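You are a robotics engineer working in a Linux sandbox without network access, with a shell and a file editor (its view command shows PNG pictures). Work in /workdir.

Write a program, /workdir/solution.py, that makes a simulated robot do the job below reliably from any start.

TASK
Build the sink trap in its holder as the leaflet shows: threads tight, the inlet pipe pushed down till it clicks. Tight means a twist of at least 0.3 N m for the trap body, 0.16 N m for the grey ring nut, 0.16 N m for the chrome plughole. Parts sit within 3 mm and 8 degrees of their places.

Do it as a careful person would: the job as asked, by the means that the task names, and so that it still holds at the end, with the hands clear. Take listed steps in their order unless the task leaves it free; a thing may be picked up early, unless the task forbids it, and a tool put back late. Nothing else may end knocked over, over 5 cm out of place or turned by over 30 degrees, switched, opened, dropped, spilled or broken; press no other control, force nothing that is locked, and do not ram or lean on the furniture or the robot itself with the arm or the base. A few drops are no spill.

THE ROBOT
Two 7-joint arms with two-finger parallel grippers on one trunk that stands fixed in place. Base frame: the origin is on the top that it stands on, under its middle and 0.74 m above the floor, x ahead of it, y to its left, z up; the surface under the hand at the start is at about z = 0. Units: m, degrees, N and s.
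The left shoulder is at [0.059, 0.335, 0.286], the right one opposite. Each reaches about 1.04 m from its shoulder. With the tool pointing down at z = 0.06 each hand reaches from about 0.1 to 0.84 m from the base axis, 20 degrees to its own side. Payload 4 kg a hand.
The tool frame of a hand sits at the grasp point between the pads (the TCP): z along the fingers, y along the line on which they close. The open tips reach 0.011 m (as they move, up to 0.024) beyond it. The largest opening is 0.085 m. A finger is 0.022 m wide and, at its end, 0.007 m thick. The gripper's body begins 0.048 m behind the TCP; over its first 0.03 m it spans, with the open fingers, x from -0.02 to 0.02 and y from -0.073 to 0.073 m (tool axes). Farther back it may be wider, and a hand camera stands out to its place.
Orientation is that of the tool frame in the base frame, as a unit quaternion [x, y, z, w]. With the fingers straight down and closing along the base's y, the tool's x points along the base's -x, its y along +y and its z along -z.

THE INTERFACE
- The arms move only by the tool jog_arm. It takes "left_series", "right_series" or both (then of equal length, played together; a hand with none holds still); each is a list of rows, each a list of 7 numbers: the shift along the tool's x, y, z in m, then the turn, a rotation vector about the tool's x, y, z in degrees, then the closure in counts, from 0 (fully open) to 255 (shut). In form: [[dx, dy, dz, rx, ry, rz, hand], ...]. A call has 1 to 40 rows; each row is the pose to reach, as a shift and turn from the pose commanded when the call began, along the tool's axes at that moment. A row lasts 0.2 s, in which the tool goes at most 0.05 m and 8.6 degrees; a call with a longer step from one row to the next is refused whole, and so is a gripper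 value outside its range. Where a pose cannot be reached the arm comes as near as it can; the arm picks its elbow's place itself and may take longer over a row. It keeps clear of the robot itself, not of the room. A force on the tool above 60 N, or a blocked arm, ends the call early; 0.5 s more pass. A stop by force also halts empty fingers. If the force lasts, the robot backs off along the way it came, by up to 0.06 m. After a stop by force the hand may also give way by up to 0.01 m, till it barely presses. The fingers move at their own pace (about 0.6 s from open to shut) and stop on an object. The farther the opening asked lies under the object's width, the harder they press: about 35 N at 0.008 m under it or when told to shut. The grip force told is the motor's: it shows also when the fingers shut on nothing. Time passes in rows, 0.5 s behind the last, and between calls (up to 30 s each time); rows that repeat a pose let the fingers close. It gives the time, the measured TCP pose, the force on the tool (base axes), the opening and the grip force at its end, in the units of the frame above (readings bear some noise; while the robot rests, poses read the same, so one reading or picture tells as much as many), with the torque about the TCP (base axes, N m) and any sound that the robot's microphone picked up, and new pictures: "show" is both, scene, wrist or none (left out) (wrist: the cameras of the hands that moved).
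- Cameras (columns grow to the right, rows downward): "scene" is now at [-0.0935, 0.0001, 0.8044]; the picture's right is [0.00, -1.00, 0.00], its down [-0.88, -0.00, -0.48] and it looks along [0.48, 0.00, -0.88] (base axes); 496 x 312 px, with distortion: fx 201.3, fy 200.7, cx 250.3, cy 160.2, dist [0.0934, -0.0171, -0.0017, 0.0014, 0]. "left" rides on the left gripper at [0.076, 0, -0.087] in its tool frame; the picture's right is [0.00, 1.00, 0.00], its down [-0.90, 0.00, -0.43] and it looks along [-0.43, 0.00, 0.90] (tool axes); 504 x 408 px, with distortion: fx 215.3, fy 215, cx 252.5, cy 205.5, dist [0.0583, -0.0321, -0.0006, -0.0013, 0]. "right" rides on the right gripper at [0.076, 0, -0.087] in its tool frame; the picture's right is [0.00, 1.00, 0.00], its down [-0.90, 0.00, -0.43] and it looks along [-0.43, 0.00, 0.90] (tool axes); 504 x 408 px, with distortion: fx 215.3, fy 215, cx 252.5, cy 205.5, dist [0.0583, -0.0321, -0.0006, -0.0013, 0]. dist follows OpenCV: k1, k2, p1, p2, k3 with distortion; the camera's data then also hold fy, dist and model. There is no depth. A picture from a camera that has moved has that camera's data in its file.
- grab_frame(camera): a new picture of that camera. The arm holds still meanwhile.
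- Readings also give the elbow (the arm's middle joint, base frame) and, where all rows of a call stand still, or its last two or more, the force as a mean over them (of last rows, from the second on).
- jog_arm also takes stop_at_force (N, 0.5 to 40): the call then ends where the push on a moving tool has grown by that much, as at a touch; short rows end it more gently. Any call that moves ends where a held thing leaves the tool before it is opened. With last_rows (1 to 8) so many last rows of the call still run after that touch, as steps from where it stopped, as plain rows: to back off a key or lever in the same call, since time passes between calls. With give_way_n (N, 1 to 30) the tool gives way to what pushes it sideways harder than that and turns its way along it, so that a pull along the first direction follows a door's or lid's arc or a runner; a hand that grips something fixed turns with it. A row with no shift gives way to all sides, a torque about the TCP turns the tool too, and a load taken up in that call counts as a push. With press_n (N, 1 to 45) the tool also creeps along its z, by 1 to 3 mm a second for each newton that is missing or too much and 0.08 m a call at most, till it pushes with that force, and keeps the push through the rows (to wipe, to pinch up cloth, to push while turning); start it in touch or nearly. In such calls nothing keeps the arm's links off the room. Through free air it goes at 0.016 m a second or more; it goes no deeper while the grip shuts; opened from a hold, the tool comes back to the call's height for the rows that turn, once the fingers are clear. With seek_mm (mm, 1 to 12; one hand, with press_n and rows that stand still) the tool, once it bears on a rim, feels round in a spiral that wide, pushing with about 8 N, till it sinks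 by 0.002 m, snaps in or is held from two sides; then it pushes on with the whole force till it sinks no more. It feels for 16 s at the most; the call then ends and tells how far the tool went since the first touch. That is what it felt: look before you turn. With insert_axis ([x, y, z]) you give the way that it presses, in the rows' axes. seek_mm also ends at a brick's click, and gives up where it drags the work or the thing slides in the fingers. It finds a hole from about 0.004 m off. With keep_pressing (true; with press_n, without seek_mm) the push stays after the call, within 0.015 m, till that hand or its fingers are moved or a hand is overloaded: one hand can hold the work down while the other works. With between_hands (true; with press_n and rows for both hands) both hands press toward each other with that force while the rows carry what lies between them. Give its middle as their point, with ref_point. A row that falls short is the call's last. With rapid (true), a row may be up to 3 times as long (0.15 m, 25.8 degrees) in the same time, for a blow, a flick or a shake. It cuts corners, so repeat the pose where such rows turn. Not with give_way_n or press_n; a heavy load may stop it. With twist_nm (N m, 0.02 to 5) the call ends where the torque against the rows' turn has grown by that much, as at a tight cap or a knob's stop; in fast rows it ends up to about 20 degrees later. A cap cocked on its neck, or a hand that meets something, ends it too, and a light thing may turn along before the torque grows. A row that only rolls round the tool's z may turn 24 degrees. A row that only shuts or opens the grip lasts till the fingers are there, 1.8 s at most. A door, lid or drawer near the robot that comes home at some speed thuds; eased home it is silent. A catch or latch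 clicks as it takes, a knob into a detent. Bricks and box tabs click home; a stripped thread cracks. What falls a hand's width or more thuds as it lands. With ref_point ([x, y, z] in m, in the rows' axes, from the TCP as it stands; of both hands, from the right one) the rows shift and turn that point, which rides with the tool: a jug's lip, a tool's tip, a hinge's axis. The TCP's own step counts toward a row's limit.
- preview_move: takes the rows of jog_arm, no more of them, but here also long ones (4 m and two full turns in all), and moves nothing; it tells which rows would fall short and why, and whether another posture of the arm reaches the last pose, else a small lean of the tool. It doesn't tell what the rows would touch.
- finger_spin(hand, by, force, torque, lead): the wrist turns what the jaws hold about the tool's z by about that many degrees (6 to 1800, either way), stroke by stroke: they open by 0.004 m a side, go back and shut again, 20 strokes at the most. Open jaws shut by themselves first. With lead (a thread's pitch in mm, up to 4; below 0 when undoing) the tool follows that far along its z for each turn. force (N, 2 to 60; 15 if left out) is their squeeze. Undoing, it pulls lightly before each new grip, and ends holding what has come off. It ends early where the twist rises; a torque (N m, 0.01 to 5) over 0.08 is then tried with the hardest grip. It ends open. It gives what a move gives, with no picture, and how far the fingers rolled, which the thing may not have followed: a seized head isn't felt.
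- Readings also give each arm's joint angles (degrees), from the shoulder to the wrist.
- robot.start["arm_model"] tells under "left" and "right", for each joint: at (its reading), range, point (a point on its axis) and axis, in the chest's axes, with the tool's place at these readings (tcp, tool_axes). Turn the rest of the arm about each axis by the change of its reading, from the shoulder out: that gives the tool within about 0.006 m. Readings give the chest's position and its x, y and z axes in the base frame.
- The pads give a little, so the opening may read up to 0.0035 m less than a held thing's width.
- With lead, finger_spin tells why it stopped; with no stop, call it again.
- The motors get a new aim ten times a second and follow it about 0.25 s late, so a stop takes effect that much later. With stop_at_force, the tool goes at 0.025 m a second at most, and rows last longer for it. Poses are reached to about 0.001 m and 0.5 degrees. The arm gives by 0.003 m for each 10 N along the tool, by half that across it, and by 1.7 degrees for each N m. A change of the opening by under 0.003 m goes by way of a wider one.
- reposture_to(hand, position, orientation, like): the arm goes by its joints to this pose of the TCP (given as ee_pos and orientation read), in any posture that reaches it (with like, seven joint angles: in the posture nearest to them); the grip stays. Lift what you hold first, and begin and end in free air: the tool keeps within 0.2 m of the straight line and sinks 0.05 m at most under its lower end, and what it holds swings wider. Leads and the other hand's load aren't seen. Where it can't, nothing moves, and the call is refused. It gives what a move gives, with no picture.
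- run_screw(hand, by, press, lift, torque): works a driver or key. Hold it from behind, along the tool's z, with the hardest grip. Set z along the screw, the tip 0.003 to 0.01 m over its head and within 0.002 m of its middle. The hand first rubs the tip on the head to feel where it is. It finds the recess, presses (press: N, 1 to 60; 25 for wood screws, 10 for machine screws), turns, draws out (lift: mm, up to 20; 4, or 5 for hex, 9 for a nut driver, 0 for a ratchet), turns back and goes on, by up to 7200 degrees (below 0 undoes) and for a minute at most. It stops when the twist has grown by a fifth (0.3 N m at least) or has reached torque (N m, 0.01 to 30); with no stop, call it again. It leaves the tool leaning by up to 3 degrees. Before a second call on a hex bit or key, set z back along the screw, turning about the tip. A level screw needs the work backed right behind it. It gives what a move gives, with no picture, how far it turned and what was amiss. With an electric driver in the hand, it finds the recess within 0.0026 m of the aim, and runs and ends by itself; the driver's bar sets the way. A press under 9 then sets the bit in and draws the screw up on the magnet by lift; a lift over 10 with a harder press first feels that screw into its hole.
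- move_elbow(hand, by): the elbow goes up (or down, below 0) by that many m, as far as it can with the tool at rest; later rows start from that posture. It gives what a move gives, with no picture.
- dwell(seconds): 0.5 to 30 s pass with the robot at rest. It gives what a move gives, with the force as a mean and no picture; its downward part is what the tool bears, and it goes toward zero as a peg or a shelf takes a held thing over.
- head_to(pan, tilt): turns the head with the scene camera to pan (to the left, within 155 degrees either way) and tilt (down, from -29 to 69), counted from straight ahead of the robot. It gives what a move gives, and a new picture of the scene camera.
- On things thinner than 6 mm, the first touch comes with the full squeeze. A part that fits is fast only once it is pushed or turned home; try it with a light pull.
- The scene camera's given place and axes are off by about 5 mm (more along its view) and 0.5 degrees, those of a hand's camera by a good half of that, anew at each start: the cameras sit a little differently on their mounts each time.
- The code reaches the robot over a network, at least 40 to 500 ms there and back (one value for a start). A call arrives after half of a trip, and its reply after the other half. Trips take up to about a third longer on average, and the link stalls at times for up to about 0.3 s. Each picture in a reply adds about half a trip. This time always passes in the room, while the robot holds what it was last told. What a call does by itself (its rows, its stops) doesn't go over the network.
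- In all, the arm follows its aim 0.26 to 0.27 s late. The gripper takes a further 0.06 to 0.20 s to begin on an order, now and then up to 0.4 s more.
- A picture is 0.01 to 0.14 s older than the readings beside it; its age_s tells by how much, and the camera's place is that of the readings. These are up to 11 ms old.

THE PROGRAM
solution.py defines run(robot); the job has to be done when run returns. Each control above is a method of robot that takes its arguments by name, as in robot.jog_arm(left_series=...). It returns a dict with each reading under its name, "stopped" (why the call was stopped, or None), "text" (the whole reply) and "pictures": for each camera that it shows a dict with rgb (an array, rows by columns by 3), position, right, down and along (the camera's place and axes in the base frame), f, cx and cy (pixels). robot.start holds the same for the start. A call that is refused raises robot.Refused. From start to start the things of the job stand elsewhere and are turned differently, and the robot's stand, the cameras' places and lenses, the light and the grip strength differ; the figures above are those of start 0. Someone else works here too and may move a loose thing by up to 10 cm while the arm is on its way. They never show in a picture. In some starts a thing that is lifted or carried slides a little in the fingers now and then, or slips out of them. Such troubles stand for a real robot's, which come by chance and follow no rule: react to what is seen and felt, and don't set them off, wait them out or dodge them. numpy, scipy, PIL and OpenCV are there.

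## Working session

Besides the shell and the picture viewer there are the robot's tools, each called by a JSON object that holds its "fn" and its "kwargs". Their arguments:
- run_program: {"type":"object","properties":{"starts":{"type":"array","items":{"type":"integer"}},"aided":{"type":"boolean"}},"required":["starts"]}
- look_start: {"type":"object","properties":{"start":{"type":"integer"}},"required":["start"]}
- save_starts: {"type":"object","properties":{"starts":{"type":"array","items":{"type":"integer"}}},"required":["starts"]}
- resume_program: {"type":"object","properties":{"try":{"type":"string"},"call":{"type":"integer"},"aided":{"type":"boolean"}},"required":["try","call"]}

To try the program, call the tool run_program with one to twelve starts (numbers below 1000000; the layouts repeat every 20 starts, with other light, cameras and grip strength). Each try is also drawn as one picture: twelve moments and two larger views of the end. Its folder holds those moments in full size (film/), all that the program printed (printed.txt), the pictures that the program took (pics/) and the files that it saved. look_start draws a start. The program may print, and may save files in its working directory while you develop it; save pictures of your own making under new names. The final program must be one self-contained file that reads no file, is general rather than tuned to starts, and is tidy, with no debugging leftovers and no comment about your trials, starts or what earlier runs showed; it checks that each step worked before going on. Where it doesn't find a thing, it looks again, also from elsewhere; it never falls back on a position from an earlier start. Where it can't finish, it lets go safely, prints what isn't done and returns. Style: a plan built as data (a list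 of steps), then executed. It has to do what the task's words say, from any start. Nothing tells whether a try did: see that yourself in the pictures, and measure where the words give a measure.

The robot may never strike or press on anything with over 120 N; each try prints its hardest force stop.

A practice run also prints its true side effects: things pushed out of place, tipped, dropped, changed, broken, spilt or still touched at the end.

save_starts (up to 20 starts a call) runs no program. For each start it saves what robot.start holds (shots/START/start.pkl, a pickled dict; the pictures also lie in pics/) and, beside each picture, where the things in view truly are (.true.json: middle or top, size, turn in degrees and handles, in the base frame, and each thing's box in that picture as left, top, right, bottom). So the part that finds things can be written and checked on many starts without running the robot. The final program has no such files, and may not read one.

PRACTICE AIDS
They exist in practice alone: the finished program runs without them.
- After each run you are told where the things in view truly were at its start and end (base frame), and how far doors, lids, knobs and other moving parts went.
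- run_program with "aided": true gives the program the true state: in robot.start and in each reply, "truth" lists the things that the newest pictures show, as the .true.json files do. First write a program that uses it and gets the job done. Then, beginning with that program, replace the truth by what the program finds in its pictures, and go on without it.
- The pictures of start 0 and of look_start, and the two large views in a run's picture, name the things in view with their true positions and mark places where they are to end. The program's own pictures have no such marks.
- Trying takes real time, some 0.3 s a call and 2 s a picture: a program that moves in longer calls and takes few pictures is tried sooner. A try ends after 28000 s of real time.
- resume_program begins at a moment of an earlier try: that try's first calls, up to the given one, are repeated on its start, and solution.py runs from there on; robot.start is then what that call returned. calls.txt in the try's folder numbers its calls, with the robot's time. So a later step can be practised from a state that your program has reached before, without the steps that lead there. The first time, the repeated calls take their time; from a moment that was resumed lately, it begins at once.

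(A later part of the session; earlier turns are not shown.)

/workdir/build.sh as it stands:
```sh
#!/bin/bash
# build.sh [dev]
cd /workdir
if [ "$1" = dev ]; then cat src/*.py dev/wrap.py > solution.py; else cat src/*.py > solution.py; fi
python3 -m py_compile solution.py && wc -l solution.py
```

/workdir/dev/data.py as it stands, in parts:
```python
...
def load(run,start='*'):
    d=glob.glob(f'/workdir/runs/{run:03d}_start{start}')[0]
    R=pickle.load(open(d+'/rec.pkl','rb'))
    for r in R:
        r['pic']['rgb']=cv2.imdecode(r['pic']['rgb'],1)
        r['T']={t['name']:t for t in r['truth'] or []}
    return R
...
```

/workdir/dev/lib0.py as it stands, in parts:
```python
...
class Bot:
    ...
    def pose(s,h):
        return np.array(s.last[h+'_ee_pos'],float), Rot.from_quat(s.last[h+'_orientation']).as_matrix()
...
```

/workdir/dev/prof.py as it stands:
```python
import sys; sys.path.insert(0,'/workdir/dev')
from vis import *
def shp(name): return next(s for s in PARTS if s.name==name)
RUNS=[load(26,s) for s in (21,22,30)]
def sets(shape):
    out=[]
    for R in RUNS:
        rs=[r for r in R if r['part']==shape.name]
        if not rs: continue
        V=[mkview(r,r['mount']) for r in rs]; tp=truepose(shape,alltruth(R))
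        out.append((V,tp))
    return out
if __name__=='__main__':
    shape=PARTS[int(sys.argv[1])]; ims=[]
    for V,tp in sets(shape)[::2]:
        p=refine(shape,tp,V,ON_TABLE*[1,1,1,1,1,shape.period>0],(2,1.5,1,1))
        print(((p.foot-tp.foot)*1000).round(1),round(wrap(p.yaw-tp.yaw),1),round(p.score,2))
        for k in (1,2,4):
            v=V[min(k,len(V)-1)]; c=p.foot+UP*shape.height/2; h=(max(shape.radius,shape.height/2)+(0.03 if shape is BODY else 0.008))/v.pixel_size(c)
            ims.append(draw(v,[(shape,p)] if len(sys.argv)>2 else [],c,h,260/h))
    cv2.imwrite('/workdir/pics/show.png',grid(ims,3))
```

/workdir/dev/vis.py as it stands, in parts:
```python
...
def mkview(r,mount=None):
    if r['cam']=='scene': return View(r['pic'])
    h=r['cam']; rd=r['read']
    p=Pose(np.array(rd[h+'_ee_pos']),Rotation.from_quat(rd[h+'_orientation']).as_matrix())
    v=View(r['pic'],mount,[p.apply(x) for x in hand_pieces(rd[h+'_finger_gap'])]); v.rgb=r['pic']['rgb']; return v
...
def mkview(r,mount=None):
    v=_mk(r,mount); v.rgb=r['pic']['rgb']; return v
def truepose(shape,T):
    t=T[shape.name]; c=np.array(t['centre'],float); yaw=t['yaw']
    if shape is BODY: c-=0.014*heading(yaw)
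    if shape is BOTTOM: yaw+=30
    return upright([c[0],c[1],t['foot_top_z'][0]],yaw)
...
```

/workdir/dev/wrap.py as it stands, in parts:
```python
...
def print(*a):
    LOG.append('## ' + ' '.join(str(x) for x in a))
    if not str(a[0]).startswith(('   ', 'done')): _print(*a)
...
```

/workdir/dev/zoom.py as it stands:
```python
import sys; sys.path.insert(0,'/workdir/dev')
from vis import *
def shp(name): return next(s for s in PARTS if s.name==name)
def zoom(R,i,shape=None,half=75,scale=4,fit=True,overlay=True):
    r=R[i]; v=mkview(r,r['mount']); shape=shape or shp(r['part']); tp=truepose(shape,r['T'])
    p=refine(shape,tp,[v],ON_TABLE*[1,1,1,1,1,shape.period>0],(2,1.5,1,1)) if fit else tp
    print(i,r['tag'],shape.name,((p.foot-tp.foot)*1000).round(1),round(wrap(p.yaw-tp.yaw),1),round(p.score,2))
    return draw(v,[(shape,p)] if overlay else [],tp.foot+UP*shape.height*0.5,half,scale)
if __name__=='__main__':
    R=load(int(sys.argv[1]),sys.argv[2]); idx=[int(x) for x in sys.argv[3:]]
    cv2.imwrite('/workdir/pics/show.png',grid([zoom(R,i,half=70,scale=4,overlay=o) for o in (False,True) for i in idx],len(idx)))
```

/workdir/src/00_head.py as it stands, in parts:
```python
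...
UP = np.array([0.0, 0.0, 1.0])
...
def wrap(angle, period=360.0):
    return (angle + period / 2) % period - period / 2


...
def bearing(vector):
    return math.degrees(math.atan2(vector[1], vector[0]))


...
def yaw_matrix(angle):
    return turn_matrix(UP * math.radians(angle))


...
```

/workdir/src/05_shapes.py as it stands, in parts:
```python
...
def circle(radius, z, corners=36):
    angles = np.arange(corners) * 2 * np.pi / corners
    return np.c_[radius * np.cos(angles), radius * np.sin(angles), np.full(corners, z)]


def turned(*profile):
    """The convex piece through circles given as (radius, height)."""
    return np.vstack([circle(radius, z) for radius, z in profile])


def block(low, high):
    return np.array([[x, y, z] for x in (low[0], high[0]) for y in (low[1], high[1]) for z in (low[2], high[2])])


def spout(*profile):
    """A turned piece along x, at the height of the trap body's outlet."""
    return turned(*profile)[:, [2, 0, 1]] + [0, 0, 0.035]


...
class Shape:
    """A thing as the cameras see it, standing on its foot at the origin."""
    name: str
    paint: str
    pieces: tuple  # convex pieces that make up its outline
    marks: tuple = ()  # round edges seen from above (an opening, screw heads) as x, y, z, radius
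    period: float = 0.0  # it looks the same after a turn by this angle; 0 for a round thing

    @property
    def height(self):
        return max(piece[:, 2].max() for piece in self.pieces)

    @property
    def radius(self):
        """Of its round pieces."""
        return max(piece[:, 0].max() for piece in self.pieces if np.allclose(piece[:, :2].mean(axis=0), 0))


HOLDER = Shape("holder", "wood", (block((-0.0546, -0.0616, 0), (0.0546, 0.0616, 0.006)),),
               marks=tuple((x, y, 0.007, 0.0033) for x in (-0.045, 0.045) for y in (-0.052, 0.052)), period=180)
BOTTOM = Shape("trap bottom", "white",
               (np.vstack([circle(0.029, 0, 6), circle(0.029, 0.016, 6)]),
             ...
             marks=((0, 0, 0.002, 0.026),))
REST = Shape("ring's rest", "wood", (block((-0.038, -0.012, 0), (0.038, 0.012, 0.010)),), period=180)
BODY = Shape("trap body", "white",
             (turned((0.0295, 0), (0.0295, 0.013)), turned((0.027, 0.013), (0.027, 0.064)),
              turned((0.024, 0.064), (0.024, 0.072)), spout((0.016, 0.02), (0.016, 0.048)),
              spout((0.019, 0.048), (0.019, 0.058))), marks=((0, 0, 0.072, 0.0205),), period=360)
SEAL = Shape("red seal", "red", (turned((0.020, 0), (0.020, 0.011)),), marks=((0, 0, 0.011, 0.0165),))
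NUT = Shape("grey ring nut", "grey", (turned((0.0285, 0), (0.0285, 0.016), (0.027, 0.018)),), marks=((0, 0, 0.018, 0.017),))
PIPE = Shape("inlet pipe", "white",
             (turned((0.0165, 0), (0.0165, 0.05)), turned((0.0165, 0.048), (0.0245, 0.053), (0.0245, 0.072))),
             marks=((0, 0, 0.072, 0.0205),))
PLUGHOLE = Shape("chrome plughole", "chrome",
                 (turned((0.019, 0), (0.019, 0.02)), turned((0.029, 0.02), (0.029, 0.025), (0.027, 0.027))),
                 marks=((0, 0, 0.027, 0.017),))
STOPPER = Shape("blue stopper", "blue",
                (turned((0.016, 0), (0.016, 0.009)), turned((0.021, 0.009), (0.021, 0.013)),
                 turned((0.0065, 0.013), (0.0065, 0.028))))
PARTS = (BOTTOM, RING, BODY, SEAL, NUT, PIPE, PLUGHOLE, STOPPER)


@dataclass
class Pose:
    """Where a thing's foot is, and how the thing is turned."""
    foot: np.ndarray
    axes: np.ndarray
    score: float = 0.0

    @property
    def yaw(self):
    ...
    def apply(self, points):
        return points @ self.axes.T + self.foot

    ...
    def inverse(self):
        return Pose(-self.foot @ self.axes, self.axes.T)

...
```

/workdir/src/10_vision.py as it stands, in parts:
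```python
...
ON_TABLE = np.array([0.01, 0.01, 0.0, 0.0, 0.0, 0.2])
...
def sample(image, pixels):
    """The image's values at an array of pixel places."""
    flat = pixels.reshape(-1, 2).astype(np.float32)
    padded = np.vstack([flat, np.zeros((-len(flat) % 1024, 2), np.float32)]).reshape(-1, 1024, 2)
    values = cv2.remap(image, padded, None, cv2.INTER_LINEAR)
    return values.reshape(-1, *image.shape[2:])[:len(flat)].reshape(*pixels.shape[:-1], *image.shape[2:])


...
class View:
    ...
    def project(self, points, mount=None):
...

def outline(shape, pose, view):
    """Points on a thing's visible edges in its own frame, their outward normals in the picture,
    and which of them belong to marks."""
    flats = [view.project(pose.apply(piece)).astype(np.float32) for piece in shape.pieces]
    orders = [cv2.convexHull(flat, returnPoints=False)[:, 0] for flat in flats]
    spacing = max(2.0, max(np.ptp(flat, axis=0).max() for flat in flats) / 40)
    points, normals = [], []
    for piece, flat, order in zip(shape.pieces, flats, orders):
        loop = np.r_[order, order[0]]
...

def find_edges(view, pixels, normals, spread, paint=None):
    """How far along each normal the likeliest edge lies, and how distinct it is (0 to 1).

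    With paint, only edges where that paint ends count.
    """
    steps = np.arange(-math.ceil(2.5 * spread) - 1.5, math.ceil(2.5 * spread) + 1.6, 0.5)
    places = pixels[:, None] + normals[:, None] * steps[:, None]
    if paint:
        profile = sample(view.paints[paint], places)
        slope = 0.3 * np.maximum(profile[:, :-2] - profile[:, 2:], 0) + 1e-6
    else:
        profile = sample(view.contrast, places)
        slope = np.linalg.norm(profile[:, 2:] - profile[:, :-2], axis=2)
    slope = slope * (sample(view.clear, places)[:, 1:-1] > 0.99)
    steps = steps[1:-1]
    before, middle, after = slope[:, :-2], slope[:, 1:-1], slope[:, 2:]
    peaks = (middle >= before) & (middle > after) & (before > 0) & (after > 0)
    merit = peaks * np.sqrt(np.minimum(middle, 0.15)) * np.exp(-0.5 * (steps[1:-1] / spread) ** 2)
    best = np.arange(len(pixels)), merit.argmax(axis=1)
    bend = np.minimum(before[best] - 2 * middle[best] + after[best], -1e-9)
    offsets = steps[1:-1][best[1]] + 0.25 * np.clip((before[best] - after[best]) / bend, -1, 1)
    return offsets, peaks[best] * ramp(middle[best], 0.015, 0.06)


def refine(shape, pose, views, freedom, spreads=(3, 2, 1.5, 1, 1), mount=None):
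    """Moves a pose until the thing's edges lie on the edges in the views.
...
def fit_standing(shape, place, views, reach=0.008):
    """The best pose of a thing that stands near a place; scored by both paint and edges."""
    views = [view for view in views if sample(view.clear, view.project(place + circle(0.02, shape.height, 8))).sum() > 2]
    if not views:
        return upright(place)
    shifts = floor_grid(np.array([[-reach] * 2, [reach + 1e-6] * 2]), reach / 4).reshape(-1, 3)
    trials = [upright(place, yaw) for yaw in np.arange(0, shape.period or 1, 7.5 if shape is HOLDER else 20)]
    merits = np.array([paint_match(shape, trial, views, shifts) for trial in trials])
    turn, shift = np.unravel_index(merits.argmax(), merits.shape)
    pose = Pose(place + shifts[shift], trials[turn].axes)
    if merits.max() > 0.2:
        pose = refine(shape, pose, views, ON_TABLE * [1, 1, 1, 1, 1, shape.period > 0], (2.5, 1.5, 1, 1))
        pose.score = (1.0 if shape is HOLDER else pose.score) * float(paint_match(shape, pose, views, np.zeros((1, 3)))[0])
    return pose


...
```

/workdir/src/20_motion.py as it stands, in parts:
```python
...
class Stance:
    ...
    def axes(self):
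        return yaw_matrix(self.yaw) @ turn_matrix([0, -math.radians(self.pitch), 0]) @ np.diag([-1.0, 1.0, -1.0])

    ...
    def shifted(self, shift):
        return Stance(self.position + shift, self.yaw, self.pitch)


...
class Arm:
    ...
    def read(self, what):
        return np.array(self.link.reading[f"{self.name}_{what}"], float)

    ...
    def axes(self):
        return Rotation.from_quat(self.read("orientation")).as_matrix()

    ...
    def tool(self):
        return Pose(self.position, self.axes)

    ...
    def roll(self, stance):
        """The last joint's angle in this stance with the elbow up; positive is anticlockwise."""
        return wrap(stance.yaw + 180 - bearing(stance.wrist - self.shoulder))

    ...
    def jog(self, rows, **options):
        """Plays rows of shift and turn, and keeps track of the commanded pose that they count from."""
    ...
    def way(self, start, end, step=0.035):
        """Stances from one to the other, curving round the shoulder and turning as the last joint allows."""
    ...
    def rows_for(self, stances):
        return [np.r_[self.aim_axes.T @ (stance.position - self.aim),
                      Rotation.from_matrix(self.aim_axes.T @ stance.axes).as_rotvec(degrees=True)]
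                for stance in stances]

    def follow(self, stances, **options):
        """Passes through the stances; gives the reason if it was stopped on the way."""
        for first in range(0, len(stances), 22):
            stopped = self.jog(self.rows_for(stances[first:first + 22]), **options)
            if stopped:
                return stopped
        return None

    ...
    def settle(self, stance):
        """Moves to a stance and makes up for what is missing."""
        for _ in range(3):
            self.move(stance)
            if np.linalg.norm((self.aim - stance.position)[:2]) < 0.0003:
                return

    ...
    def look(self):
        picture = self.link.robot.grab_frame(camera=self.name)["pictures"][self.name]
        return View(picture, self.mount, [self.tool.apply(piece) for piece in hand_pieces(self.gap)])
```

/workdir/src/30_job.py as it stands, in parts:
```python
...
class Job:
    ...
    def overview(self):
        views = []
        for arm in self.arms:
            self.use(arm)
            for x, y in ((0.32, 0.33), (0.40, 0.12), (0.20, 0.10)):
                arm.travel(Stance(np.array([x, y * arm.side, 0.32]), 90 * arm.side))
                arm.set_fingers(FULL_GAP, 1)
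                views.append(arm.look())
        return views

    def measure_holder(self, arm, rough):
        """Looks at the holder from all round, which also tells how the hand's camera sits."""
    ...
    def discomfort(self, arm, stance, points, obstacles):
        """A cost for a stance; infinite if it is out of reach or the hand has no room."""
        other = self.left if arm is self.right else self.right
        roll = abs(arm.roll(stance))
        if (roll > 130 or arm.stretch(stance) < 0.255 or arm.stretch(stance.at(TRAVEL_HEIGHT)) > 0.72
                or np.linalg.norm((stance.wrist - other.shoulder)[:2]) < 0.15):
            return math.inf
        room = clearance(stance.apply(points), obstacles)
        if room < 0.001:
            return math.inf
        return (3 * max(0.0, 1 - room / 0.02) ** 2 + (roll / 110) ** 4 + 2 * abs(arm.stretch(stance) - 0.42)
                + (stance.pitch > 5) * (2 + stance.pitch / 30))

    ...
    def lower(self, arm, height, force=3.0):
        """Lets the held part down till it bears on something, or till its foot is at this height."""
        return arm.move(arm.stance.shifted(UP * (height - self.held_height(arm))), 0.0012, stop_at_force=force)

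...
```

View /workdir/pics/show.png

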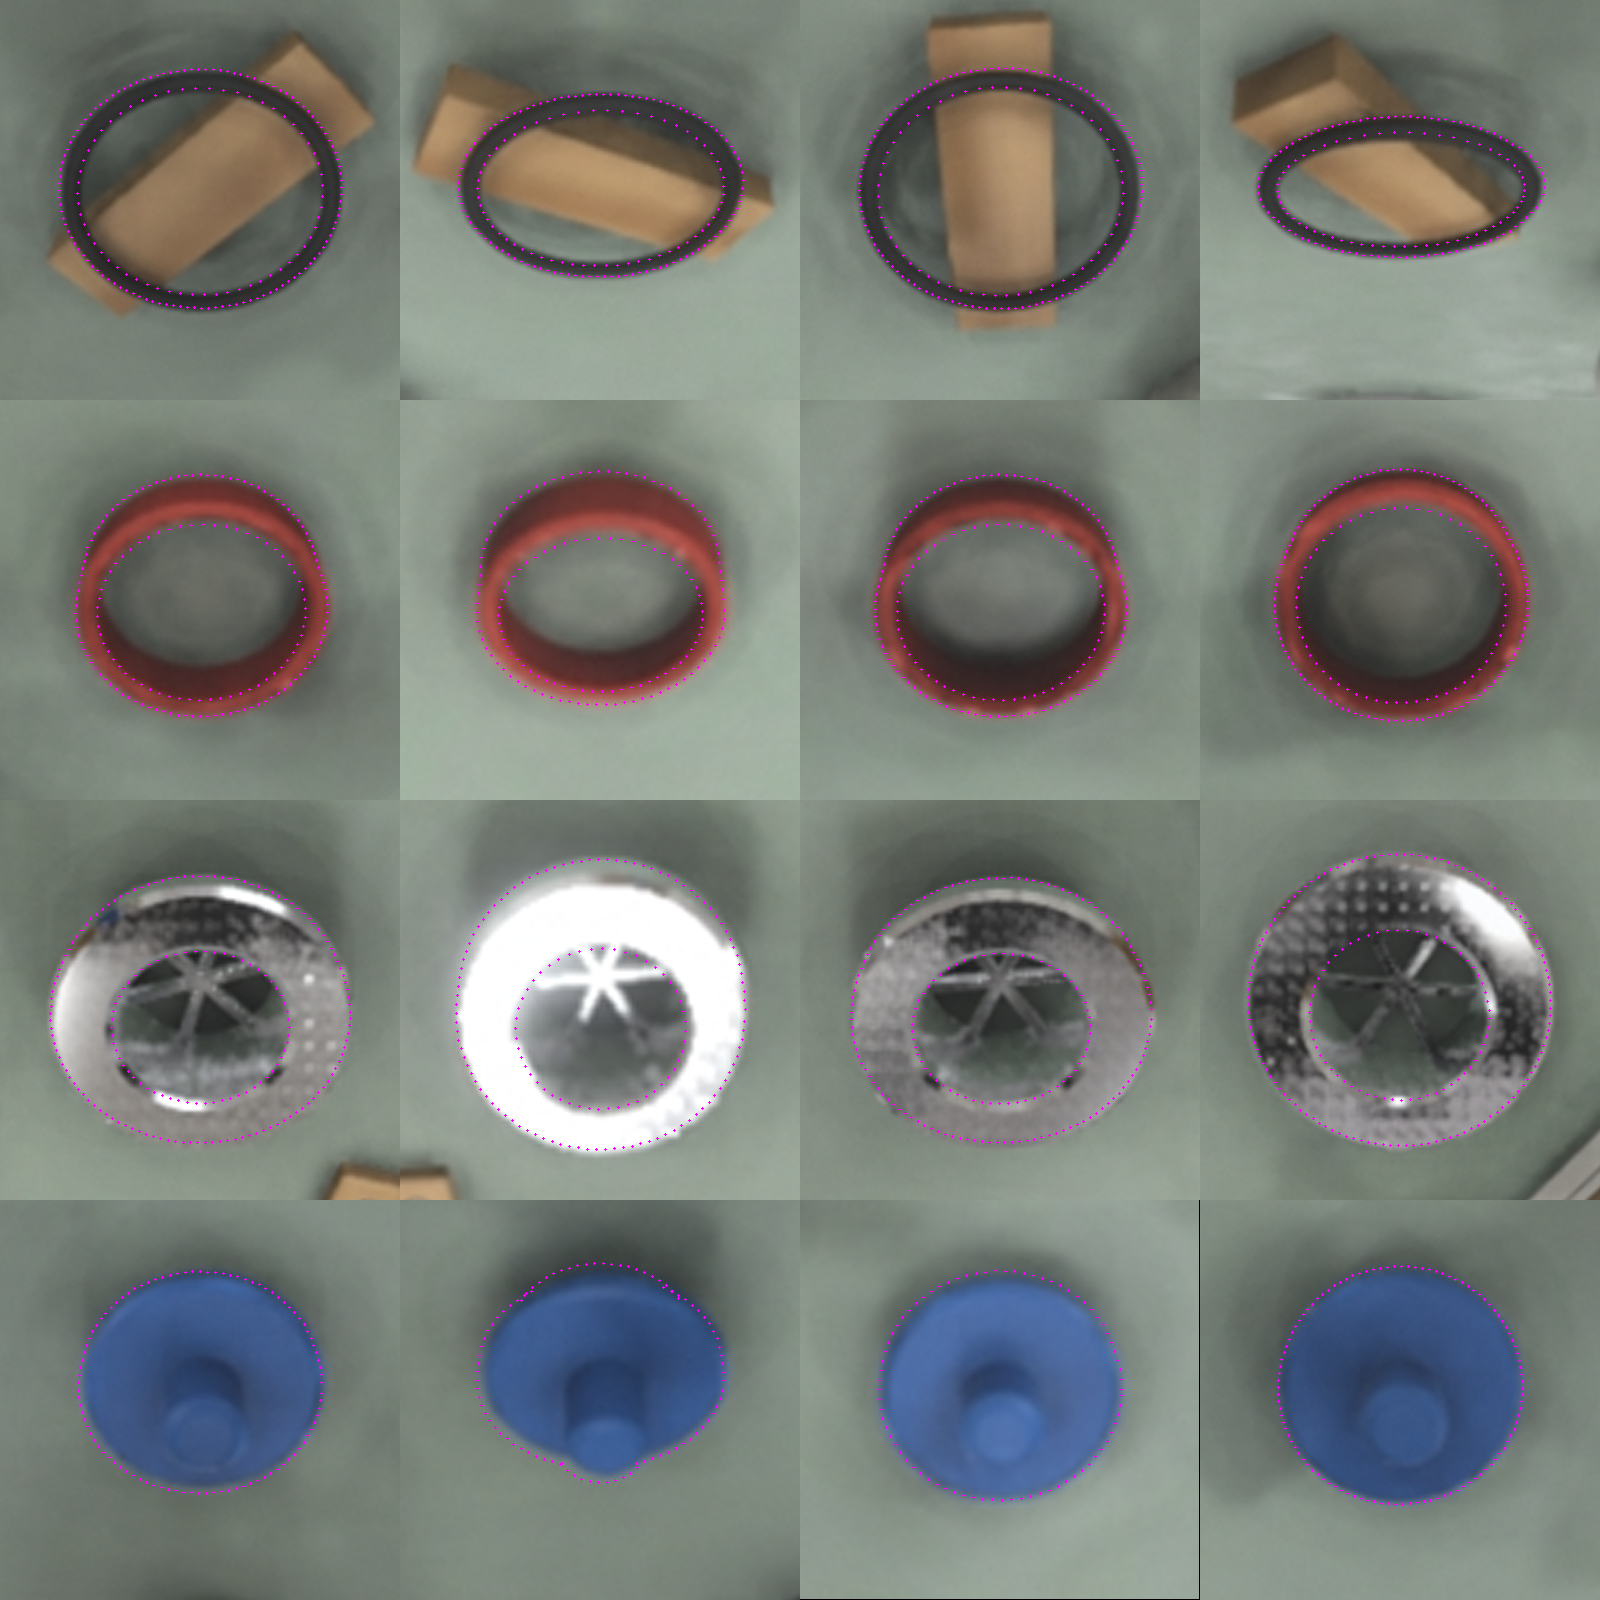

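```bash
cd /workdir; python3 - <<'E'
s=open('src/10_vision.py').read()
a=s.index('def outline('); b=s.index('def find_edges')
s=s[:a]+'''def depth_inside(pixels, corners):
    """How far pixels lie inside a convex polygon; negative outside."""
    edges = np.roll(corners, -1, axis=0) - corners
    edges = edges / np.maximum(np.linalg.norm(edges, axis=1), 1e-6)[:, None]
    offsets = pixels[:, None] - corners
    return (edges[:, 0] * offsets[..., 1] - edges[:, 1] * offsets[..., 0]).min(axis=1)


def border(pieces, pose, view, hole=False):
    """Points and outward normals along the border of what convex pieces cover in the picture,
    or of the hole that is seen through all of them."""
    flats = [view.project(pose.apply(piece)).astype(np.float32) for piece in pieces]
    orders = [cv2.convexHull(flat, returnPoints=False)[:, 0] for flat in flats]
    spacing = max(2.0, max(np.ptp(flat, axis=0).max() for flat in flats) / 40)
    points, normals = [], []
    for piece, flat, order in zip(pieces, flats, orders):
        loop = np.r_[order, order[0]]
        sides = np.diff(flat[loop], axis=0)
        lengths = np.maximum(np.linalg.norm(sides, axis=1), 1e-6)
        ends = np.r_[0, np.cumsum(lengths)]
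        along = np.arange(spacing / 2, ends[-1], spacing)
        side = np.searchsorted(ends, along) - 1
        share = ((along - ends[side]) / lengths[side])[:, None]
        here = piece[loop[side]] * (1 - share) + piece[loop[side + 1]] * share
        outward = sides[side][:, ::-1] * [1, -1] / lengths[side, None]
        pixels = view.project(pose.apply(here)) + (0 if hole else outward)
        shown = np.ones(len(here), bool)
        for other, other_order in zip(flats, orders):
            if other is not flat:
                shown &= (depth_inside(pixels, other[other_order]) > 0) == hole
        points.append(here[shown])
        normals.append(-outward[shown] if hole else outward[shown])
    return np.vstack(points), np.vstack(normals)


def outline(shape, pose, view):
    """Points on a thing's visible edges in its own frame, their outward normals in the picture,
    and which of them belong to marks."""
    borders = [border(shape.pieces, pose, view)] + [border(mark, pose, view, hole=True) for mark in shape.marks]
    points, normals = (np.vstack(column) for column in zip(*borders))
    return points, normals, np.arange(len(points)) >= len(borders[0][0])


'''+s[b:]
open('src/10_vision.py','w').write(s)
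s=open('src/05_shapes.py').read()
s=s.replace('''def block(low''','''def bore(*profile):
    """The opening that is seen through circles given as (radius, height)."""
    return tuple(circle(radius, z) for radius, z in profile)


def block(low''')
s=s.replace("marks: tuple = ()  # round edges seen from above (an opening, screw heads) as x, y, z, radius","marks: tuple = ()  # round edges seen from above: its opening, screw heads")
s=s.replace("marks=tuple((x, y, 0.007, 0.0033) for x","marks=tuple((circle(0.0033, 0.007) + [x, y, 0],) for x")
import re
s=re.sub(r"marks=\(\(0, 0, ([\d.]+), ([\d.]+)\),\)",r"marks=(bore((\2, \1)),)",s)
open('src/05_shapes.py','w').write(s)
E
cat > dev/tune.py <<'E'
from prof import *
import time
SPEC={
0:("(np.vstack([circle({}, 0, 6), circle({}, {}, 6)]), turned(({}, {}), ({}, {}), ({}, {})), turned(({}, 0.038), ({}, {}), ({}, {})))","bore(({}, {}))",
   [29,29,16, 28,15,29,17,29,38, 25,25,49.5,23,52, 21,52]),
1:("(turned(({}, {}), ({}, {}), ({}, {})),)","bore(({}, {}), ({}, {}))",[29,0.3,30,2,29,3.7, 26.5,0.7,26.5,3.3]),
2:("(turned(({}, 0), ({}, {})), turned(({}, 0.013), ({}, {})), turned(({}, 0.064), ({}, {}), ({}, {})), spout(({}, 0.02), ({}, 0.048)), spout(({}, {}), ({}, {})))","bore(({}, {}))",
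   [29.5,29.5,13, 27,27,64, 24,24,70,23,72, 16,16, 19,48,19,58, 20.5,72]),
3:("(turned(({}, 0), ({}, {}), ({}, {})),)","bore(({}, {}), ({}, {}))",[19,20,5,20,11, 17,11,17,0]),
4:("(turned(({}, 0), ({}, {}), ({}, {})),)","bore(({}, {}), ({}, {}))",[28.5,28.5,16,27,18, 17.3,18,17,15.5]),
5:("(turned(({}, 0), ({}, 0.05)), turned(({}, {}), ({}, {}), ({}, {}), ({}, {})))","bore(({}, {}))",[16.3,16.3, 20,50,24.5,52,24.5,71,23.5,72, 21,72]),
6:("(turned(({}, 0), ({}, 0.02)), turned(({}, {}), ({}, {}), ({}, {})))","bore(({}, {}))",[19,19, 29,20.5,29,25,27.5,27, 17,27]),
7:("(turned(({}, 0), ({}, 0.009)), turned(({}, {}), ({}, {})), turned(({}, 0.013), ({}, {})))","",[15,16, 20.5,9,20.5,12, 7,7,27.5]),
}
def build(i,p,text=False):
    a,b,_=SPEC[i]; src=(a+"|"+b).format(*[round(x/1000,4) for x in p]); a,b=src.split('|')
    if text: return a+", marks=("+b+",)"
    o=PARTS[i]; return Shape(o.name,o.paint,eval(a),(eval(b),) if b else (),o.period)
def merit(shape,data):
    tot=0;n=0
    for V,p in data:
        for v in V:
            pts,nr,_=outline(shape,p,v); px=v.project(p.apply(pts)); w=sample(v.clear,px)
            g=np.linalg.norm(sample(v.contrast,px+0.6*nr)-sample(v.contrast,px-0.6*nr),axis=1)
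            tot+=np.sum(w*np.sqrt(g)); n+=w.sum()
    return tot/n
for i in [int(x) for x in sys.argv[1:]]:
    t=time.time(); p0=np.array(SPEC[i][2],float); p=p0.copy(); S=sets(PARTS[i])
    for step in (0.6,0.4,0.3,0.2,0.1):
        sh=build(i,p); data=[(V,refine(sh,tp,V,ON_TABLE*[1,1,1,1,1,sh.period>0],(2,1.5,1,1))) for V,tp in S]
        f=lambda q: merit(build(i,q),data)-0.0004*np.sum((q-p0)**2)
        best=f(p)
        for k in range(len(p)):
            for d in (step,-step):
                q=p.copy(); q[k]+=d; m=f(q)
                if m>best: best,p=m,q; break
    print(PARTS[i].name,(p-p0).round(1),[(round(d[1].score,2),((d[1].foot-s[1].foot)*1000).round(1)[:2]) for d,s in zip(data,S)],round(time.time()-t)); print('   ',build(i,p,True),flush=True)
E
cd dev; (python3 tune.py 0 1 3 4 > /tmp/t1.txt 2>&1 &) ; python3 tune.py 2 5 6 7; sleep 5; cat /tmp/t1.txt
```

```text
trap body [ 0.3  0.6 -0.1  0.3  0.   0.7  0.2 -0.1 -0.1  0.6 -0.1  0.1  0.1 -0.7
  0.6 -1.2  0.3  0.4 -0.4] [(0.89, array([0.1, 0.2])), (0.81, array([-0.5, -0.3])), (0.89, array([ 0.4, -0.3]))] 23
    (turned((0.0298, 0), (0.0301, 0.0129)), turned((0.0273, 0.013), (0.027, 0.0647)), turned((0.0242, 0.064), (0.0239, 0.0699), (0.0236, 0.0719)), spout((0.0161, 0.02), (0.0161, 0.048)), spout((0.0183, 0.0486), (0.0178, 0.0583))), marks=(bore((0.0209, 0.0716)),)
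inlet pipe [-0.7  0.3  0.   0.  -0.2  1.3  0.4  0.7  0.9  0.6 -0.5 -1.1] [(0.88, array([-0.2,  0.3])), (0.86, array([0.6, 0.3])), (0.91, array([0.2, 0.6]))] 8
    (turned((0.0156, 0), (0.0166, 0.05)), turned((0.02, 0.05), (0.0243, 0.0533), (0.0249, 0.0717), (0.0244, 0.0726))), marks=(bore((0.0205, 0.0709)),)
chrome plughole [-1.4  0.1  0.  -0.6 -0.4 -0.7  0.5  0.6 -0.1 -0.8] [(0.8, array([-0.1,  0.8])), (0.77, array([1.1, 0.1])), (0.82, array([ 0.7, -0.7]))] 5
    (turned((0.0176, 0), (0.0191, 0.02)), turned((0.029, 0.0199), (0.0286, 0.0243), (0.028, 0.0276))), marks=(bore((0.0169, 0.0262)),)
blue stopper [-0.6  0.1 -0.3 -0.   0.6 -0.2  0.3 -0.4 -0.6] [(0.94, array([-0.2, -0.7])), (1.0, array([-0.4,  0.1])), (0.92, array([0.9, 0.1]))] 3
    (turned((0.0144, 0), (0.0161, 0.009)), turned((0.0202, 0.009), (0.0211, 0.0118)), turned((0.0073, 0.013), (0.0066, 0.0269))), marks=(,)
trap bottom [-0.9  0.  -0.1  0.   0.   0.   0.2  0.2  0.1  0.2  0.2  1.1  0.3  0.6
  0.4  0. ] [(0.89, array([-0.4, -0.4])), (0.92, array([-0.7,  0.5])), (0.91, array([0.3, 0.1]))] 11
    (np.vstack([circle(0.0281, 0, 6), circle(0.029, 0.0159, 6)]), turned((0.028, 0.015), (0.029, 0.0172), (0.0292, 0.0381)), turned((0.0252, 0.038), (0.0252, 0.0506), (0.0233, 0.0526))), marks=(bore((0.0214, 0.052)),)
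black sealing ring [ 0.2  0.3 -0.2  0.6  0.2  0.  -0.5  0.5 -0.7 -0.1] [(0.97, array([-0.5, -0.2])), (0.98, array([-0.2,  0.5])), (0.76, array([-0.1,  0.3]))] 7
    (turned((0.0292, 0.0006), (0.0298, 0.0026), (0.0292, 0.0037)),), marks=(bore((0.026, 0.0012), (0.0258, 0.0032)),)
red seal [ 0.5  0.1  0.1  0.1 -0.3  0.3 -0.4  0.6 -0.1] [(0.95, array([0.3, 0.2])), (0.97, array([0.4, 0.4])), (0.98, array([ 0.7, -0.2]))] 5
    (turned((0.0195, 0), (0.0201, 0.0051), (0.0201, 0.0107)),), marks=(bore((0.0173, 0.0106), (0.0176, -0.0001)),)
grey ring nut [ 0.   0.6  0.   0.5  0.   0.5 -0.4 -0.3  0.6] [(0.72, array([-0.6, -0.4])), (0.81, array([0.1, 0.2])), (0.85, array([ 0.6, -0. ]))] 5
    (turned((0.0285, 0), (0.0291, 0.016), (0.0275, 0.018)),), marks=(bore((0.0178, 0.0176), (0.0167, 0.0161)),)
```

```bash
cd /workdir; python3 - <<'E'
s=open('src/05_shapes.py').read()
a=s.index('BOTTOM = Shape('); b=s.index('PARTS = ')
s=s[:a]+'''REST = Shape("ring's rest", "wood", (block((-0.038, -0.012, 0), (0.038, 0.012, 0.010)),), period=180)
BOTTOM = Shape("trap bottom", "white",
               (np.vstack([circle(0.0284, 0, 6), circle(0.0288, 0.016, 6)]),
                turned((0.028, 0.015), (0.029, 0.017), (0.0291, 0.038)),
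                turned((0.0252, 0.038), (0.0252, 0.0505), (0.0233, 0.0524))),
               marks=(bore((0.0214, 0.052)),), period=60)
RING = Shape("black sealing ring", "black", (turned((0.0292, 0.0005), (0.0299, 0.002), (0.0292, 0.0037)),),
             marks=(bore((0.026, 0.001), (0.0258, 0.003)),))
BODY = Shape("trap body", "white",
             (turned((0.0298, 0), (0.03, 0.013)), turned((0.0271, 0.013), (0.0271, 0.0645)),
              turned((0.0241, 0.064), (0.024, 0.07), (0.0236, 0.072)),
              spout((0.016, 0.02), (0.016, 0.048)), spout((0.0182, 0.0485), (0.018, 0.0583))),
             marks=(bore((0.0209, 0.0716)),), period=360)
SEAL = Shape("red seal", "red", (turned((0.0195, 0), (0.0201, 0.005), (0.0201, 0.0107)),),
             marks=(bore((0.0173, 0.0106), (0.0176, 0)),))
NUT = Shape("grey ring nut", "grey", (turned((0.0285, 0), (0.029, 0.016), (0.0275, 0.018)),),
            marks=(bore((0.0178, 0.0176), (0.0167, 0.016)),))
PIPE = Shape("inlet pipe", "white",
             (turned((0.0158, 0), (0.0165, 0.05)), turned((0.02, 0.05), (0.0244, 0.0533), (0.0246, 0.0722))),
             marks=(bore((0.0205, 0.071)),))
PLUGHOLE = Shape("chrome plughole", "chrome",
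                 (turned((0.018, 0), (0.019, 0.02)), turned((0.029, 0.02), (0.0288, 0.025), (0.028, 0.0274))),
                 marks=(bore((0.017, 0.0263)),))
STOPPER = Shape("blue stopper", "blue",
                (turned((0.0145, 0), (0.016, 0.009)), turned((0.0203, 0.009), (0.021, 0.012)),
                 turned((0.007, 0.012), (0.0067, 0.027))))
'''+s[b:]
open('src/05_shapes.py','w').write(s)
E
python3 dev/zoom.py 25 20 18 19 20 21 | head -4; cat > dev/hex.py <<'E'
from prof import *
for V,tp in sets(BOTTOM):
    for v in V:
        p=fit_standing(BOTTOM,tp.foot+[0.001,-0.001,0],[v],0.006)
        print(round(wrap(p.yaw-tp.yaw,60),1),round(p.score,2),end=' | ')
    print()
for sh in PARTS:
    print(sh.name,[[ (round(p.score,2),round(np.linalg.norm(p.foot-tp.foot)*1000,1)) for p in [fit_standing(sh,tp.foot+[0.002,-0.003,0],[v],0.006) for v in V]] for V,tp in sets(sh)])
E
cd dev; python3 hex.py | sed 's/np.float64//g; s/[()]//g'
```

```text
18 lay/set_in/pick/sight/look trap bottom [-0.1 -0.   0. ] -1.2 0.93
19 lay/set_in/pick/sight/look trap bottom [-0.6 -0.1  0. ] -0.4 0.9
20 lay/set_in/pick/look trap bottom [-0.4  0.   0. ] -0.6 0.88
21 lay/set_in/look trap bottom [-0.4  0.4  0. ] 0.1 0.91
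0.1 0.69 | -2.5 0.54 | -1.2 0.55 | 0.9 0.7 | -1.4 0.41 | 
1.3 0.62 | -1.4 0.58 | -0.0 0.59 | 11.2 0.68 | -0.7 0.53 | 
-2.3 0.68 | 1.0 0.42 | 22.4 0.53 | -16.5 0.62 | 1.2 0.32 | 
trap bottom [[0.69, 0.5, 0.54, 0.9, 0.54, 0.7, 0.7, 0.5, 0.41, 0.8], [0.62, 0.9, 0.59, 1.0, 0.59, 1.2, 0.68, 0.8, 0.38, 0.9], [0.67, 0.5, 0.42, 0.4, 0.52, 0.3, 0.62, 0.2, 0.31, 0.7]]
black sealing ring [[0.85, 0.5, 0.78, 0.7, 0.8, 0.8, 0.73, 0.7, 0.87, 0.6], [0.74, 0.8, 0.74, 0.7, 0.85, 0.7, 0.78, 0.2, 0.84, 0.8], [0.67, 0.3, 0.37, 0.5, 0.74, 0.4, 0.65, 0.5, 0.0, 3.8]]
trap body [[0.69, 0.2, 0.5, 0.3, 0.59, 0.4, 0.73, 0.4, 0.26, 0.3], [0.38, 0.7, 0.4, 0.6, 0.36, 0.8, 0.44, 0.3, 0.36, 0.7], [0.62, 0.5, 0.47, 0.8, 0.55, 0.7, 0.65, 0.4, 0.41, 0.8]]
red seal [[0.9, 0.3, 0.91, 0.3, 0.83, 0.3, 0.83, 0.6], [0.89, 0.3, 0.87, 0.8, 0.88, 0.6], [0.89, 0.6, 0.91, 0.8, 0.89, 0.8, 0.88, 0.8, 0.88, 1.0]]
grey ring nut [[0.49, 0.6, 0.58, 0.9, 0.6, 0.8, 0.68, 0.7, 0.63, 1.0], [0.56, 0.4, 0.65, 0.1, 0.57, 0.4, 0.67, 0.2], [0.64, 0.3, 0.69, 0.8, 0.63, 0.4]]
inlet pipe [[0.68, 1.0, 0.45, 0.3, 0.62, 0.3, 0.77, 0.5, 0.35, 0.6], [0.57, 0.6, 0.38, 0.6, 0.54, 0.6, 0.76, 0.8, 0.31, 0.2], [0.6, 0.5, 0.47, 0.1, 0.58, 0.7, 0.72, 0.9, 0.43, 0.4]]
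chrome plughole [[0.7, 1.0, 0.44, 1.9, 0.67, 0.6, 0.67, 0.8], [0.59, 0.8, 0.39, 1.4, 0.67, 1.1, 0.69, 1.1, 0.29, 1.3], [0.68, 0.7, 0.34, 1.2, 0.63, 1.0, 0.79, 1.2, 0.27, 0.9]]
blue stopper [[0.79, 0.6, 0.83, 1.5, 0.74, 0.6, 0.85, 1.0], [0.75, 0.4], [0.77, 0.6, 0.55, 1.0, 0.79, 1.0, 0.88, 1.0, 0.51, 0.7]]
```

```bash
cd /workdir/dev; cat > hex.py <<'E'
from prof import *
def hexscan(pose,views,mode):
    yaws=np.arange(-30,30,1.0); out=np.zeros(len(yaws))
    corners=BOTTOM.pieces[0]
    for v in views:
        toward=bearing(v.origin-pose.foot)
        for k,d in enumerate(yaws):
            p=Pose(pose.foot,pose.axes@yaw_matrix(d))
            for i in range(6):
                a,b,c=p.apply(np.array([corners[i],corners[(i+1)%6],corners[i]+[0,0,0.009]]))
                for e,w,face in ((b,1.0,(a+b)/2),(c,0.4,a)):
                    facing=math.cos(math.radians(bearing(face-p.foot)-toward))
                    if facing<0.4 or (mode==0 and e is c): continue
                    px=v.project(np.linspace(a,e,12)[1:-1]); t=px[-1]-px[0]; n=np.array([t[1],-t[0]])/np.linalg.norm(t)
                    g=np.linalg.norm((sample(v.contrast,px+0.8*n)-sample(v.contrast,px-0.8*n)).mean(axis=0))
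                    out[k]+=w*(facing-0.4)*np.sqrt(g)
    return yaws[out.argmax()],round(float(out.max()/np.median(out)),2)
for V,tp in sets(BOTTOM):
    p=refine(BOTTOM,tp,V,ON_TABLE*[1,1,1,1,1,0])
    for m in (0,1): print([hexscan(p,[v],m) for v in V])
R=load(25,20)
for i in (18,19,20,21):
    v=mkview(R[i],R[i]['mount']); p=refine(BOTTOM,truepose(BOTTOM,R[i]['T']),[v],ON_TABLE*[1,1,1,1,1,0]); print(i,hexscan(p,[v],0),hexscan(p,[v],1))
E
python3 hex.py | sed 's/np.float64//g; s/[()]//g'
```

```text
[18.0, 1.11, -1.0, 1.41, 29.0, 1.41, 21.0, 1.22, 1.0, 1.55]
[-2.0, 1.18, 0.0, 1.51, -30.0, 1.39, 20.0, 1.23, -1.0, 1.77]
[-4.0, 1.4, -1.0, 1.7, 0.0, 1.62, -22.0, 1.09, -2.0, 1.36]
[-4.0, 1.41, 0.0, 1.57, 0.0, 1.64, -4.0, 1.07, -3.0, 1.4]
[-20.0, 1.26, 1.0, 1.8, -3.0, 1.47, 0.0, 1.1, 0.0, 1.58]
[-21.0, 1.17, 0.0, 1.82, -10.0, 1.38, 3.0, 1.07, -1.0, 1.65]
18 2.0, 1.45 0.0, 1.44
19 0.0, 1.47 0.0, 1.59
20 0.0, 1.48 0.0, 1.62
21 0.0, 1.78 0.0, 1.6
```

```bash
cd /workdir; python3 - <<'E'
s=open('src/20_motion.py').read()
s+='''
    def look_at_fingers(self):
        """A view in the tool's own frame."""
        view = self.look()
        view.origin, view.axes = self.tool.inverse().apply(view.origin), view.axes @ self.axes
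        return view
'''
s=s.replace('''        """Passes through the stances; gives the reason if it was stopped on the way."""
''','''        """Passes through the stances; gives the reason if it was stopped on the way."""
        first = self.rows_for(stances[:1])[0]
        excess = max(np.linalg.norm(first[:3]) / 0.045, np.linalg.norm(first[3:]) / 8.3)
        if excess > 1:
            self.jog(np.linspace(0, first, math.ceil(excess) + 1)[1:], **options)
''')
open('src/20_motion.py','w').write(s)
s=open('src/10_vision.py').read()
s=s.replace("np.arange(0, shape.period or 1, 7.5 if shape is HOLDER else 20)","np.arange(0, shape.period or 1, 20 if shape is BODY else 7.5)")
open('src/10_vision.py','w').write(s)
s=open('src/30_job.py').read()
s=s.replace("other.shoulder)[:2]) < 0.15)","other.shoulder)[:2]) < 0.18)")
s=s.replace('''            arm.look()
            arm.settle(above.shifted(-0.005 * UP))
            self.lower(arm, fitting.seat - 0.003)
''','''            seen = refine(fitting.shape, self.grip, [arm.look_at_fingers()],
                          np.array([0.002, 0.0003, 0.002, 0.003, 0.03, 0.05 * (fitting.shape.period > 0)]), (2, 2, 1.5, 1, 1))
            change = Rotation.from_matrix(seen.axes @ self.grip.axes.T).as_rotvec(degrees=True)
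            print("   inhand", fitting.name, ((seen.foot - self.grip.foot) * 1000).round(1), change.round(1), round(seen.score, 2))
            above.yaw += change[2]
            arm.settle(above.shifted(-0.005 * UP))
            self.lower(arm, fitting.seat - 0.003)
''')
open('src/30_job.py','w').write(s)
E
./build.sh dev
```

```text
1198 solution.py
```

{"fn": "run_program", "kwargs": {"starts": [20], "aided": true}}

```text
start 20: the program ran to its end; ended at 142 s after 87 calls; force stops 0; side effects: trap cup is still touched; picture: runs/027_start20/film.png
truly, at the start (base frame, m): trap bottom middle [0.401, 0.115, 0.026], turned -4.0 degrees; black sealing ring middle [0.26, 0.038, 0.012], turned -116.0 degrees; red seal middle [0.243, 0.147, 0.006], turned -42.0 degrees; blue stopper middle [0.349, -0.192, 0.014], turned 151.0 degrees; trap body middle [0.488, 0.224, 0.036], turned -7.0 degrees; grey ring nut middle [0.272, -0.132, 0.009], turned -175.0 degrees; inlet pipe middle [0.179, -0.251, 0.036], turned 103.0 degrees; chrome plughole middle [0.268, -0.226, 0.014], turned -169.0 degrees; trap leaflet middle [0.593, -0.127, 0.133], turned -93.0 degrees; cross handle middle [0.368, 0.54, 0.142], turned -90.0 degrees; brass tap head middle [0.368, 0.54, 0.111], turned -90.0 degrees; red scrap tray middle [0.298, 0.36, 0.009], turned -90.0 degrees; tap leaflet middle [0.631, 0.52, 0.133], turned -90.0 degrees; seal rest middle [0.26, 0.038, 0.005], turned -116.0 degrees
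truly, at the end (base frame, m): trap bottom middle [0.369, -0.03, 0.043], turned -30.0 degrees; black sealing ring middle [0.26, 0.038, 0.012], turned -116.0 degrees; red seal middle [0.243, 0.147, 0.006], turned -42.0 degrees; blue stopper middle [0.349, -0.192, 0.014], turned 151.0 degrees; trap body middle [0.488, 0.224, 0.036], turned -7.0 degrees; grey ring nut middle [0.272, -0.132, 0.009], turned -175.0 degrees; inlet pipe middle [0.179, -0.251, 0.036], turned 103.0 degrees; chrome plughole middle [0.268, -0.226, 0.014], turned -169.0 degrees; seal rest middle [0.26, 0.038, 0.005], turned -116.0 degrees; trap leaflet middle [0.593, -0.127, 0.133], turned -93.0 degrees; dark peg middle [0.258, -0.618, 0.065], turned -90.0 degrees; pale dowel middle [0.208, -0.618, 0.049], turned -90.0 degrees; pale dowel middle [0.258, -0.568, 0.049], turned -90.0 degrees; pale dowel middle [0.208, -0.568, 0.049], turned -90.0 degrees; pale dowel middle [0.158, -0.618, 0.049], turned -90.0 degrees; pale dowel middle [0.158, -0.568, 0.049], turned -90.0 degrees
stopped because not seated; not done: set the trap bottom into the holder; lay the black ring over its thread; make room for the outlet; screw on the trap body; lay in the red seal; screw on the grey ring nut; push in the inlet pipe till it clicks; screw in the chrome plughole; put in the blue stopper
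```

```bash
cd /workdir; cut -c1-330 runs/027_start20/log.txt | tail -n 14;  cat dev/e3.py | head -40; grep -n -i "bottom" runs/00[4-7]_start0/printed.txt | cut -c1-200 | head -20
```

```text
77 lay/set_in/pick/settle/move l t128.7 p[0.4004, 0.1145, 0.0892] y150.1 z[-0.2  0.1] F[0.1, 0.3, -0.4] T[-0.03, 0.02, 0.01] g0.0785/0.1 J[34, 30, 2, 112, -2, 38, 0] 
78 lay/set_in/pick/move l t131.2 p[0.3999, 0.1152, 0.0488] y150.1 z[0.2 0.2] F[-0.2, -1.5, -0.3] T[0.01, 0.02, 0.02] g0.0785/0.1 J[34, 35, 2, 114, -2, 30, -1] 
79 lay/set_in/pick/sight/look PIC 19
80 lay/set_in/pick/settle/move l t132.3 p[0.4001, 0.115, 0.0478] y150.1 z[0.3 0.1] F[-0.6, -0.4, -0.1] T[0.01, -0.06, 0.01] g0.0785/0.1 J[34, 35, 2, 114, -2, 30, -1] 
81 lay/set_in/pick/set_fingers l t133.9 p[0.4001, 0.1151, 0.0479] y150.1 z[0.3 0.1] F[-0.6, 0.0, 0.8] T[0.02, 0.04, -0.01] g0.0578/34.0 J[34, 35, 2, 114, -2, 30, -1] 
82 lay/set_in/pick/look PIC 20
83 lay/set_in/carry l t137.6 p[0.3685, -0.0299, 0.0757] y124.8 z[-0.1 -0.1] F[0.4, -0.2, 0.6] T[0.0, 0.0, -0.01] g0.0578/34.1 J[46, 38, -4, 99, 4, 43, 2] 
84 lay/set_in/settle/move l t138.5 p[0.3687, -0.0298, 0.0761] y124.8 z[-0.  -0.3] F[0.4, 0.0, 0.0] T[0.02, -0.02, -0.03] g0.0578/33.9 J[46, 38, -4, 99, 4, 43, 2] 
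85 lay/set_in/look_at_fingers/look PIC 21
##    inhand trap bottom [ 0.2 -0.  -0.7] [-0.   0.1 -0.4] 0.93
86 lay/set_in/settle/move l t139.6 p[0.3689, -0.0298, 0.0705] y124.3 z[-0.1 -0.1] F[0.0, -0.3, -0.1] T[0.01, 0.03, 0.01] g0.0578/34.1 J[46, 39, -5, 99, 4, 42, 3] 
87 lay/set_in/lower/move l t141.8 p[0.3686, -0.029, 0.0646] y124.3 z[-0.1 -0.1] F[-0.5, -0.6, -0.5] T[0.02, -0.03, 0.02] g0.0578/34.1 J[46, 40, -5, 100, 4, 41, 3] stopped in row 8 (left hand): the force on the tool changed by as much as was asked; the commanded pose now lies on the row's line, as far along as the tool got
##    seat trap bottom 0.010700317312795587 [-0.5 -0.6 -0.5]
## stopped because not seated; not done: set the trap bottom into the holder; lay the black ring over its thread; make room for the outlet; screw on the trap body; lay in the red seal; screw on the grey ring nut; push in the inlet pipe till it clicks; screw in the chrome plughole; put in the blue stopper
def run(robot):
    b=Bot2(robot,robot.start)
    T={t['name']:t for t in robot.start['truth']}
    P={n:np.array(t['centre']) for n,t in T.items()}
    def show(h,n,w,ztip,yaw,syaw):
        o='left' if h=='right' else 'right'
        p=P[n]; z=ztip+tip(w); nm=n.replace(' ','_')
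        b.go(h,[p[0],p[1],0.16],yaw,grip=counts(w+0.018))
        b.go(h,[p[0],p[1],z],yaw,fine=1)
        b.snap(h,nm+'_pre')
        b.hand(h,counts(w-0.010),3)
        b.go(h,[p[0],p[1],0.16],yaw)
        b.go(h,[0.365,-0.03,0.15+z-p[2]],syaw)
        b.snap(h,nm+'_held'); b.snap(o,nm+'_side')
        b.truth([n],o)
        b.go(h,[p[0],p[1],0.16],yaw)
        b.go(h,[p[0],p[1],z+0.001],yaw)
        b.hand(h,counts(w+0.018),2)
        b.go(h,[p[0],p[1],0.16],yaw)
    b.go('right',[0.36,-0.3,0.3],-270)
    b.move('right',[0.365,-0.2,0.28],down(90,65))
    observe(b,'right',[0.365,-0.22,0.15])
    b.go('left',[0.36,0.2,0.25],90)
    show('left','trap bottom',0.058,0.025,90,90)
    show('left','trap body',0.054,0.05,173,90)
    show('left','red seal',0.040,0.005,90,90)
    show('left','black sealing ring',0.060,0.007,154,90)
    b.go('left',[0.36,0.3,0.3],270)
    b.move('right',[0.365,-0.2,0.28],down(90,65))
    b.move('right',[0.365,-0.25,0.28],down(90,0))
    b.go('right',[0.36,-0.2,0.25],-90)
    b.move('left',[0.365,0.14,0.28],down(-90,65))
    observe(b,'left',[0.365,0.16,0.15])
    show('right','grey ring nut',0.057,0.004,-90,-90)
    show('right','chrome plughole',0.059,0.018,-90,-90)
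    show('right','blue stopper',0.013,0.017,-90,-90)
runs/005_start0/printed.txt:12:   TRUTH trap bottom [0.381, 0.173, 0.026] yaw -4.0 tilt 0 [0.0, 0.052] {}
runs/006_start0/printed.txt:1:   TRUTH trap bottom [0.401, 0.115, 0.026] yaw -4.0 tilt 0 [0.0, 0.052] {}
runs/006_start0/printed.txt:5:   TRUTH trap bottom [0.369, 0.133, 0.03] yaw 5.0 tilt 76 [-0.015, 0.075] {}
runs/006_start0/printed.txt:8:   TRUTH trap bottom [0.369, 0.133, 0.03] yaw 5.0 tilt 76 [-0.015, 0.075] {}
runs/006_start0/printed.txt:18:   TRUTH trap bottom [0.369, 0.133, 0.03] yaw 5.0 tilt 76 [-0.015, 0.075] {}
runs/007_start0/printed.txt:4:   TRUTH trap bottom [0.364, 0.148, 0.035] yaw -6.0 tilt 50 [-0.012, 0.082] {}
runs/007_start0/printed.txt:6:   TRUTH trap bottom [0.366, 0.143, 0.033] yaw -2.0 tilt 65 [-0.014, 0.08] {}
runs/007_start0/printed.txt:8:   TRUTH trap bottom [0.369, 0.128, 0.029] yaw 12.0 tilt 90 [-0.011, 0.069] {}
```

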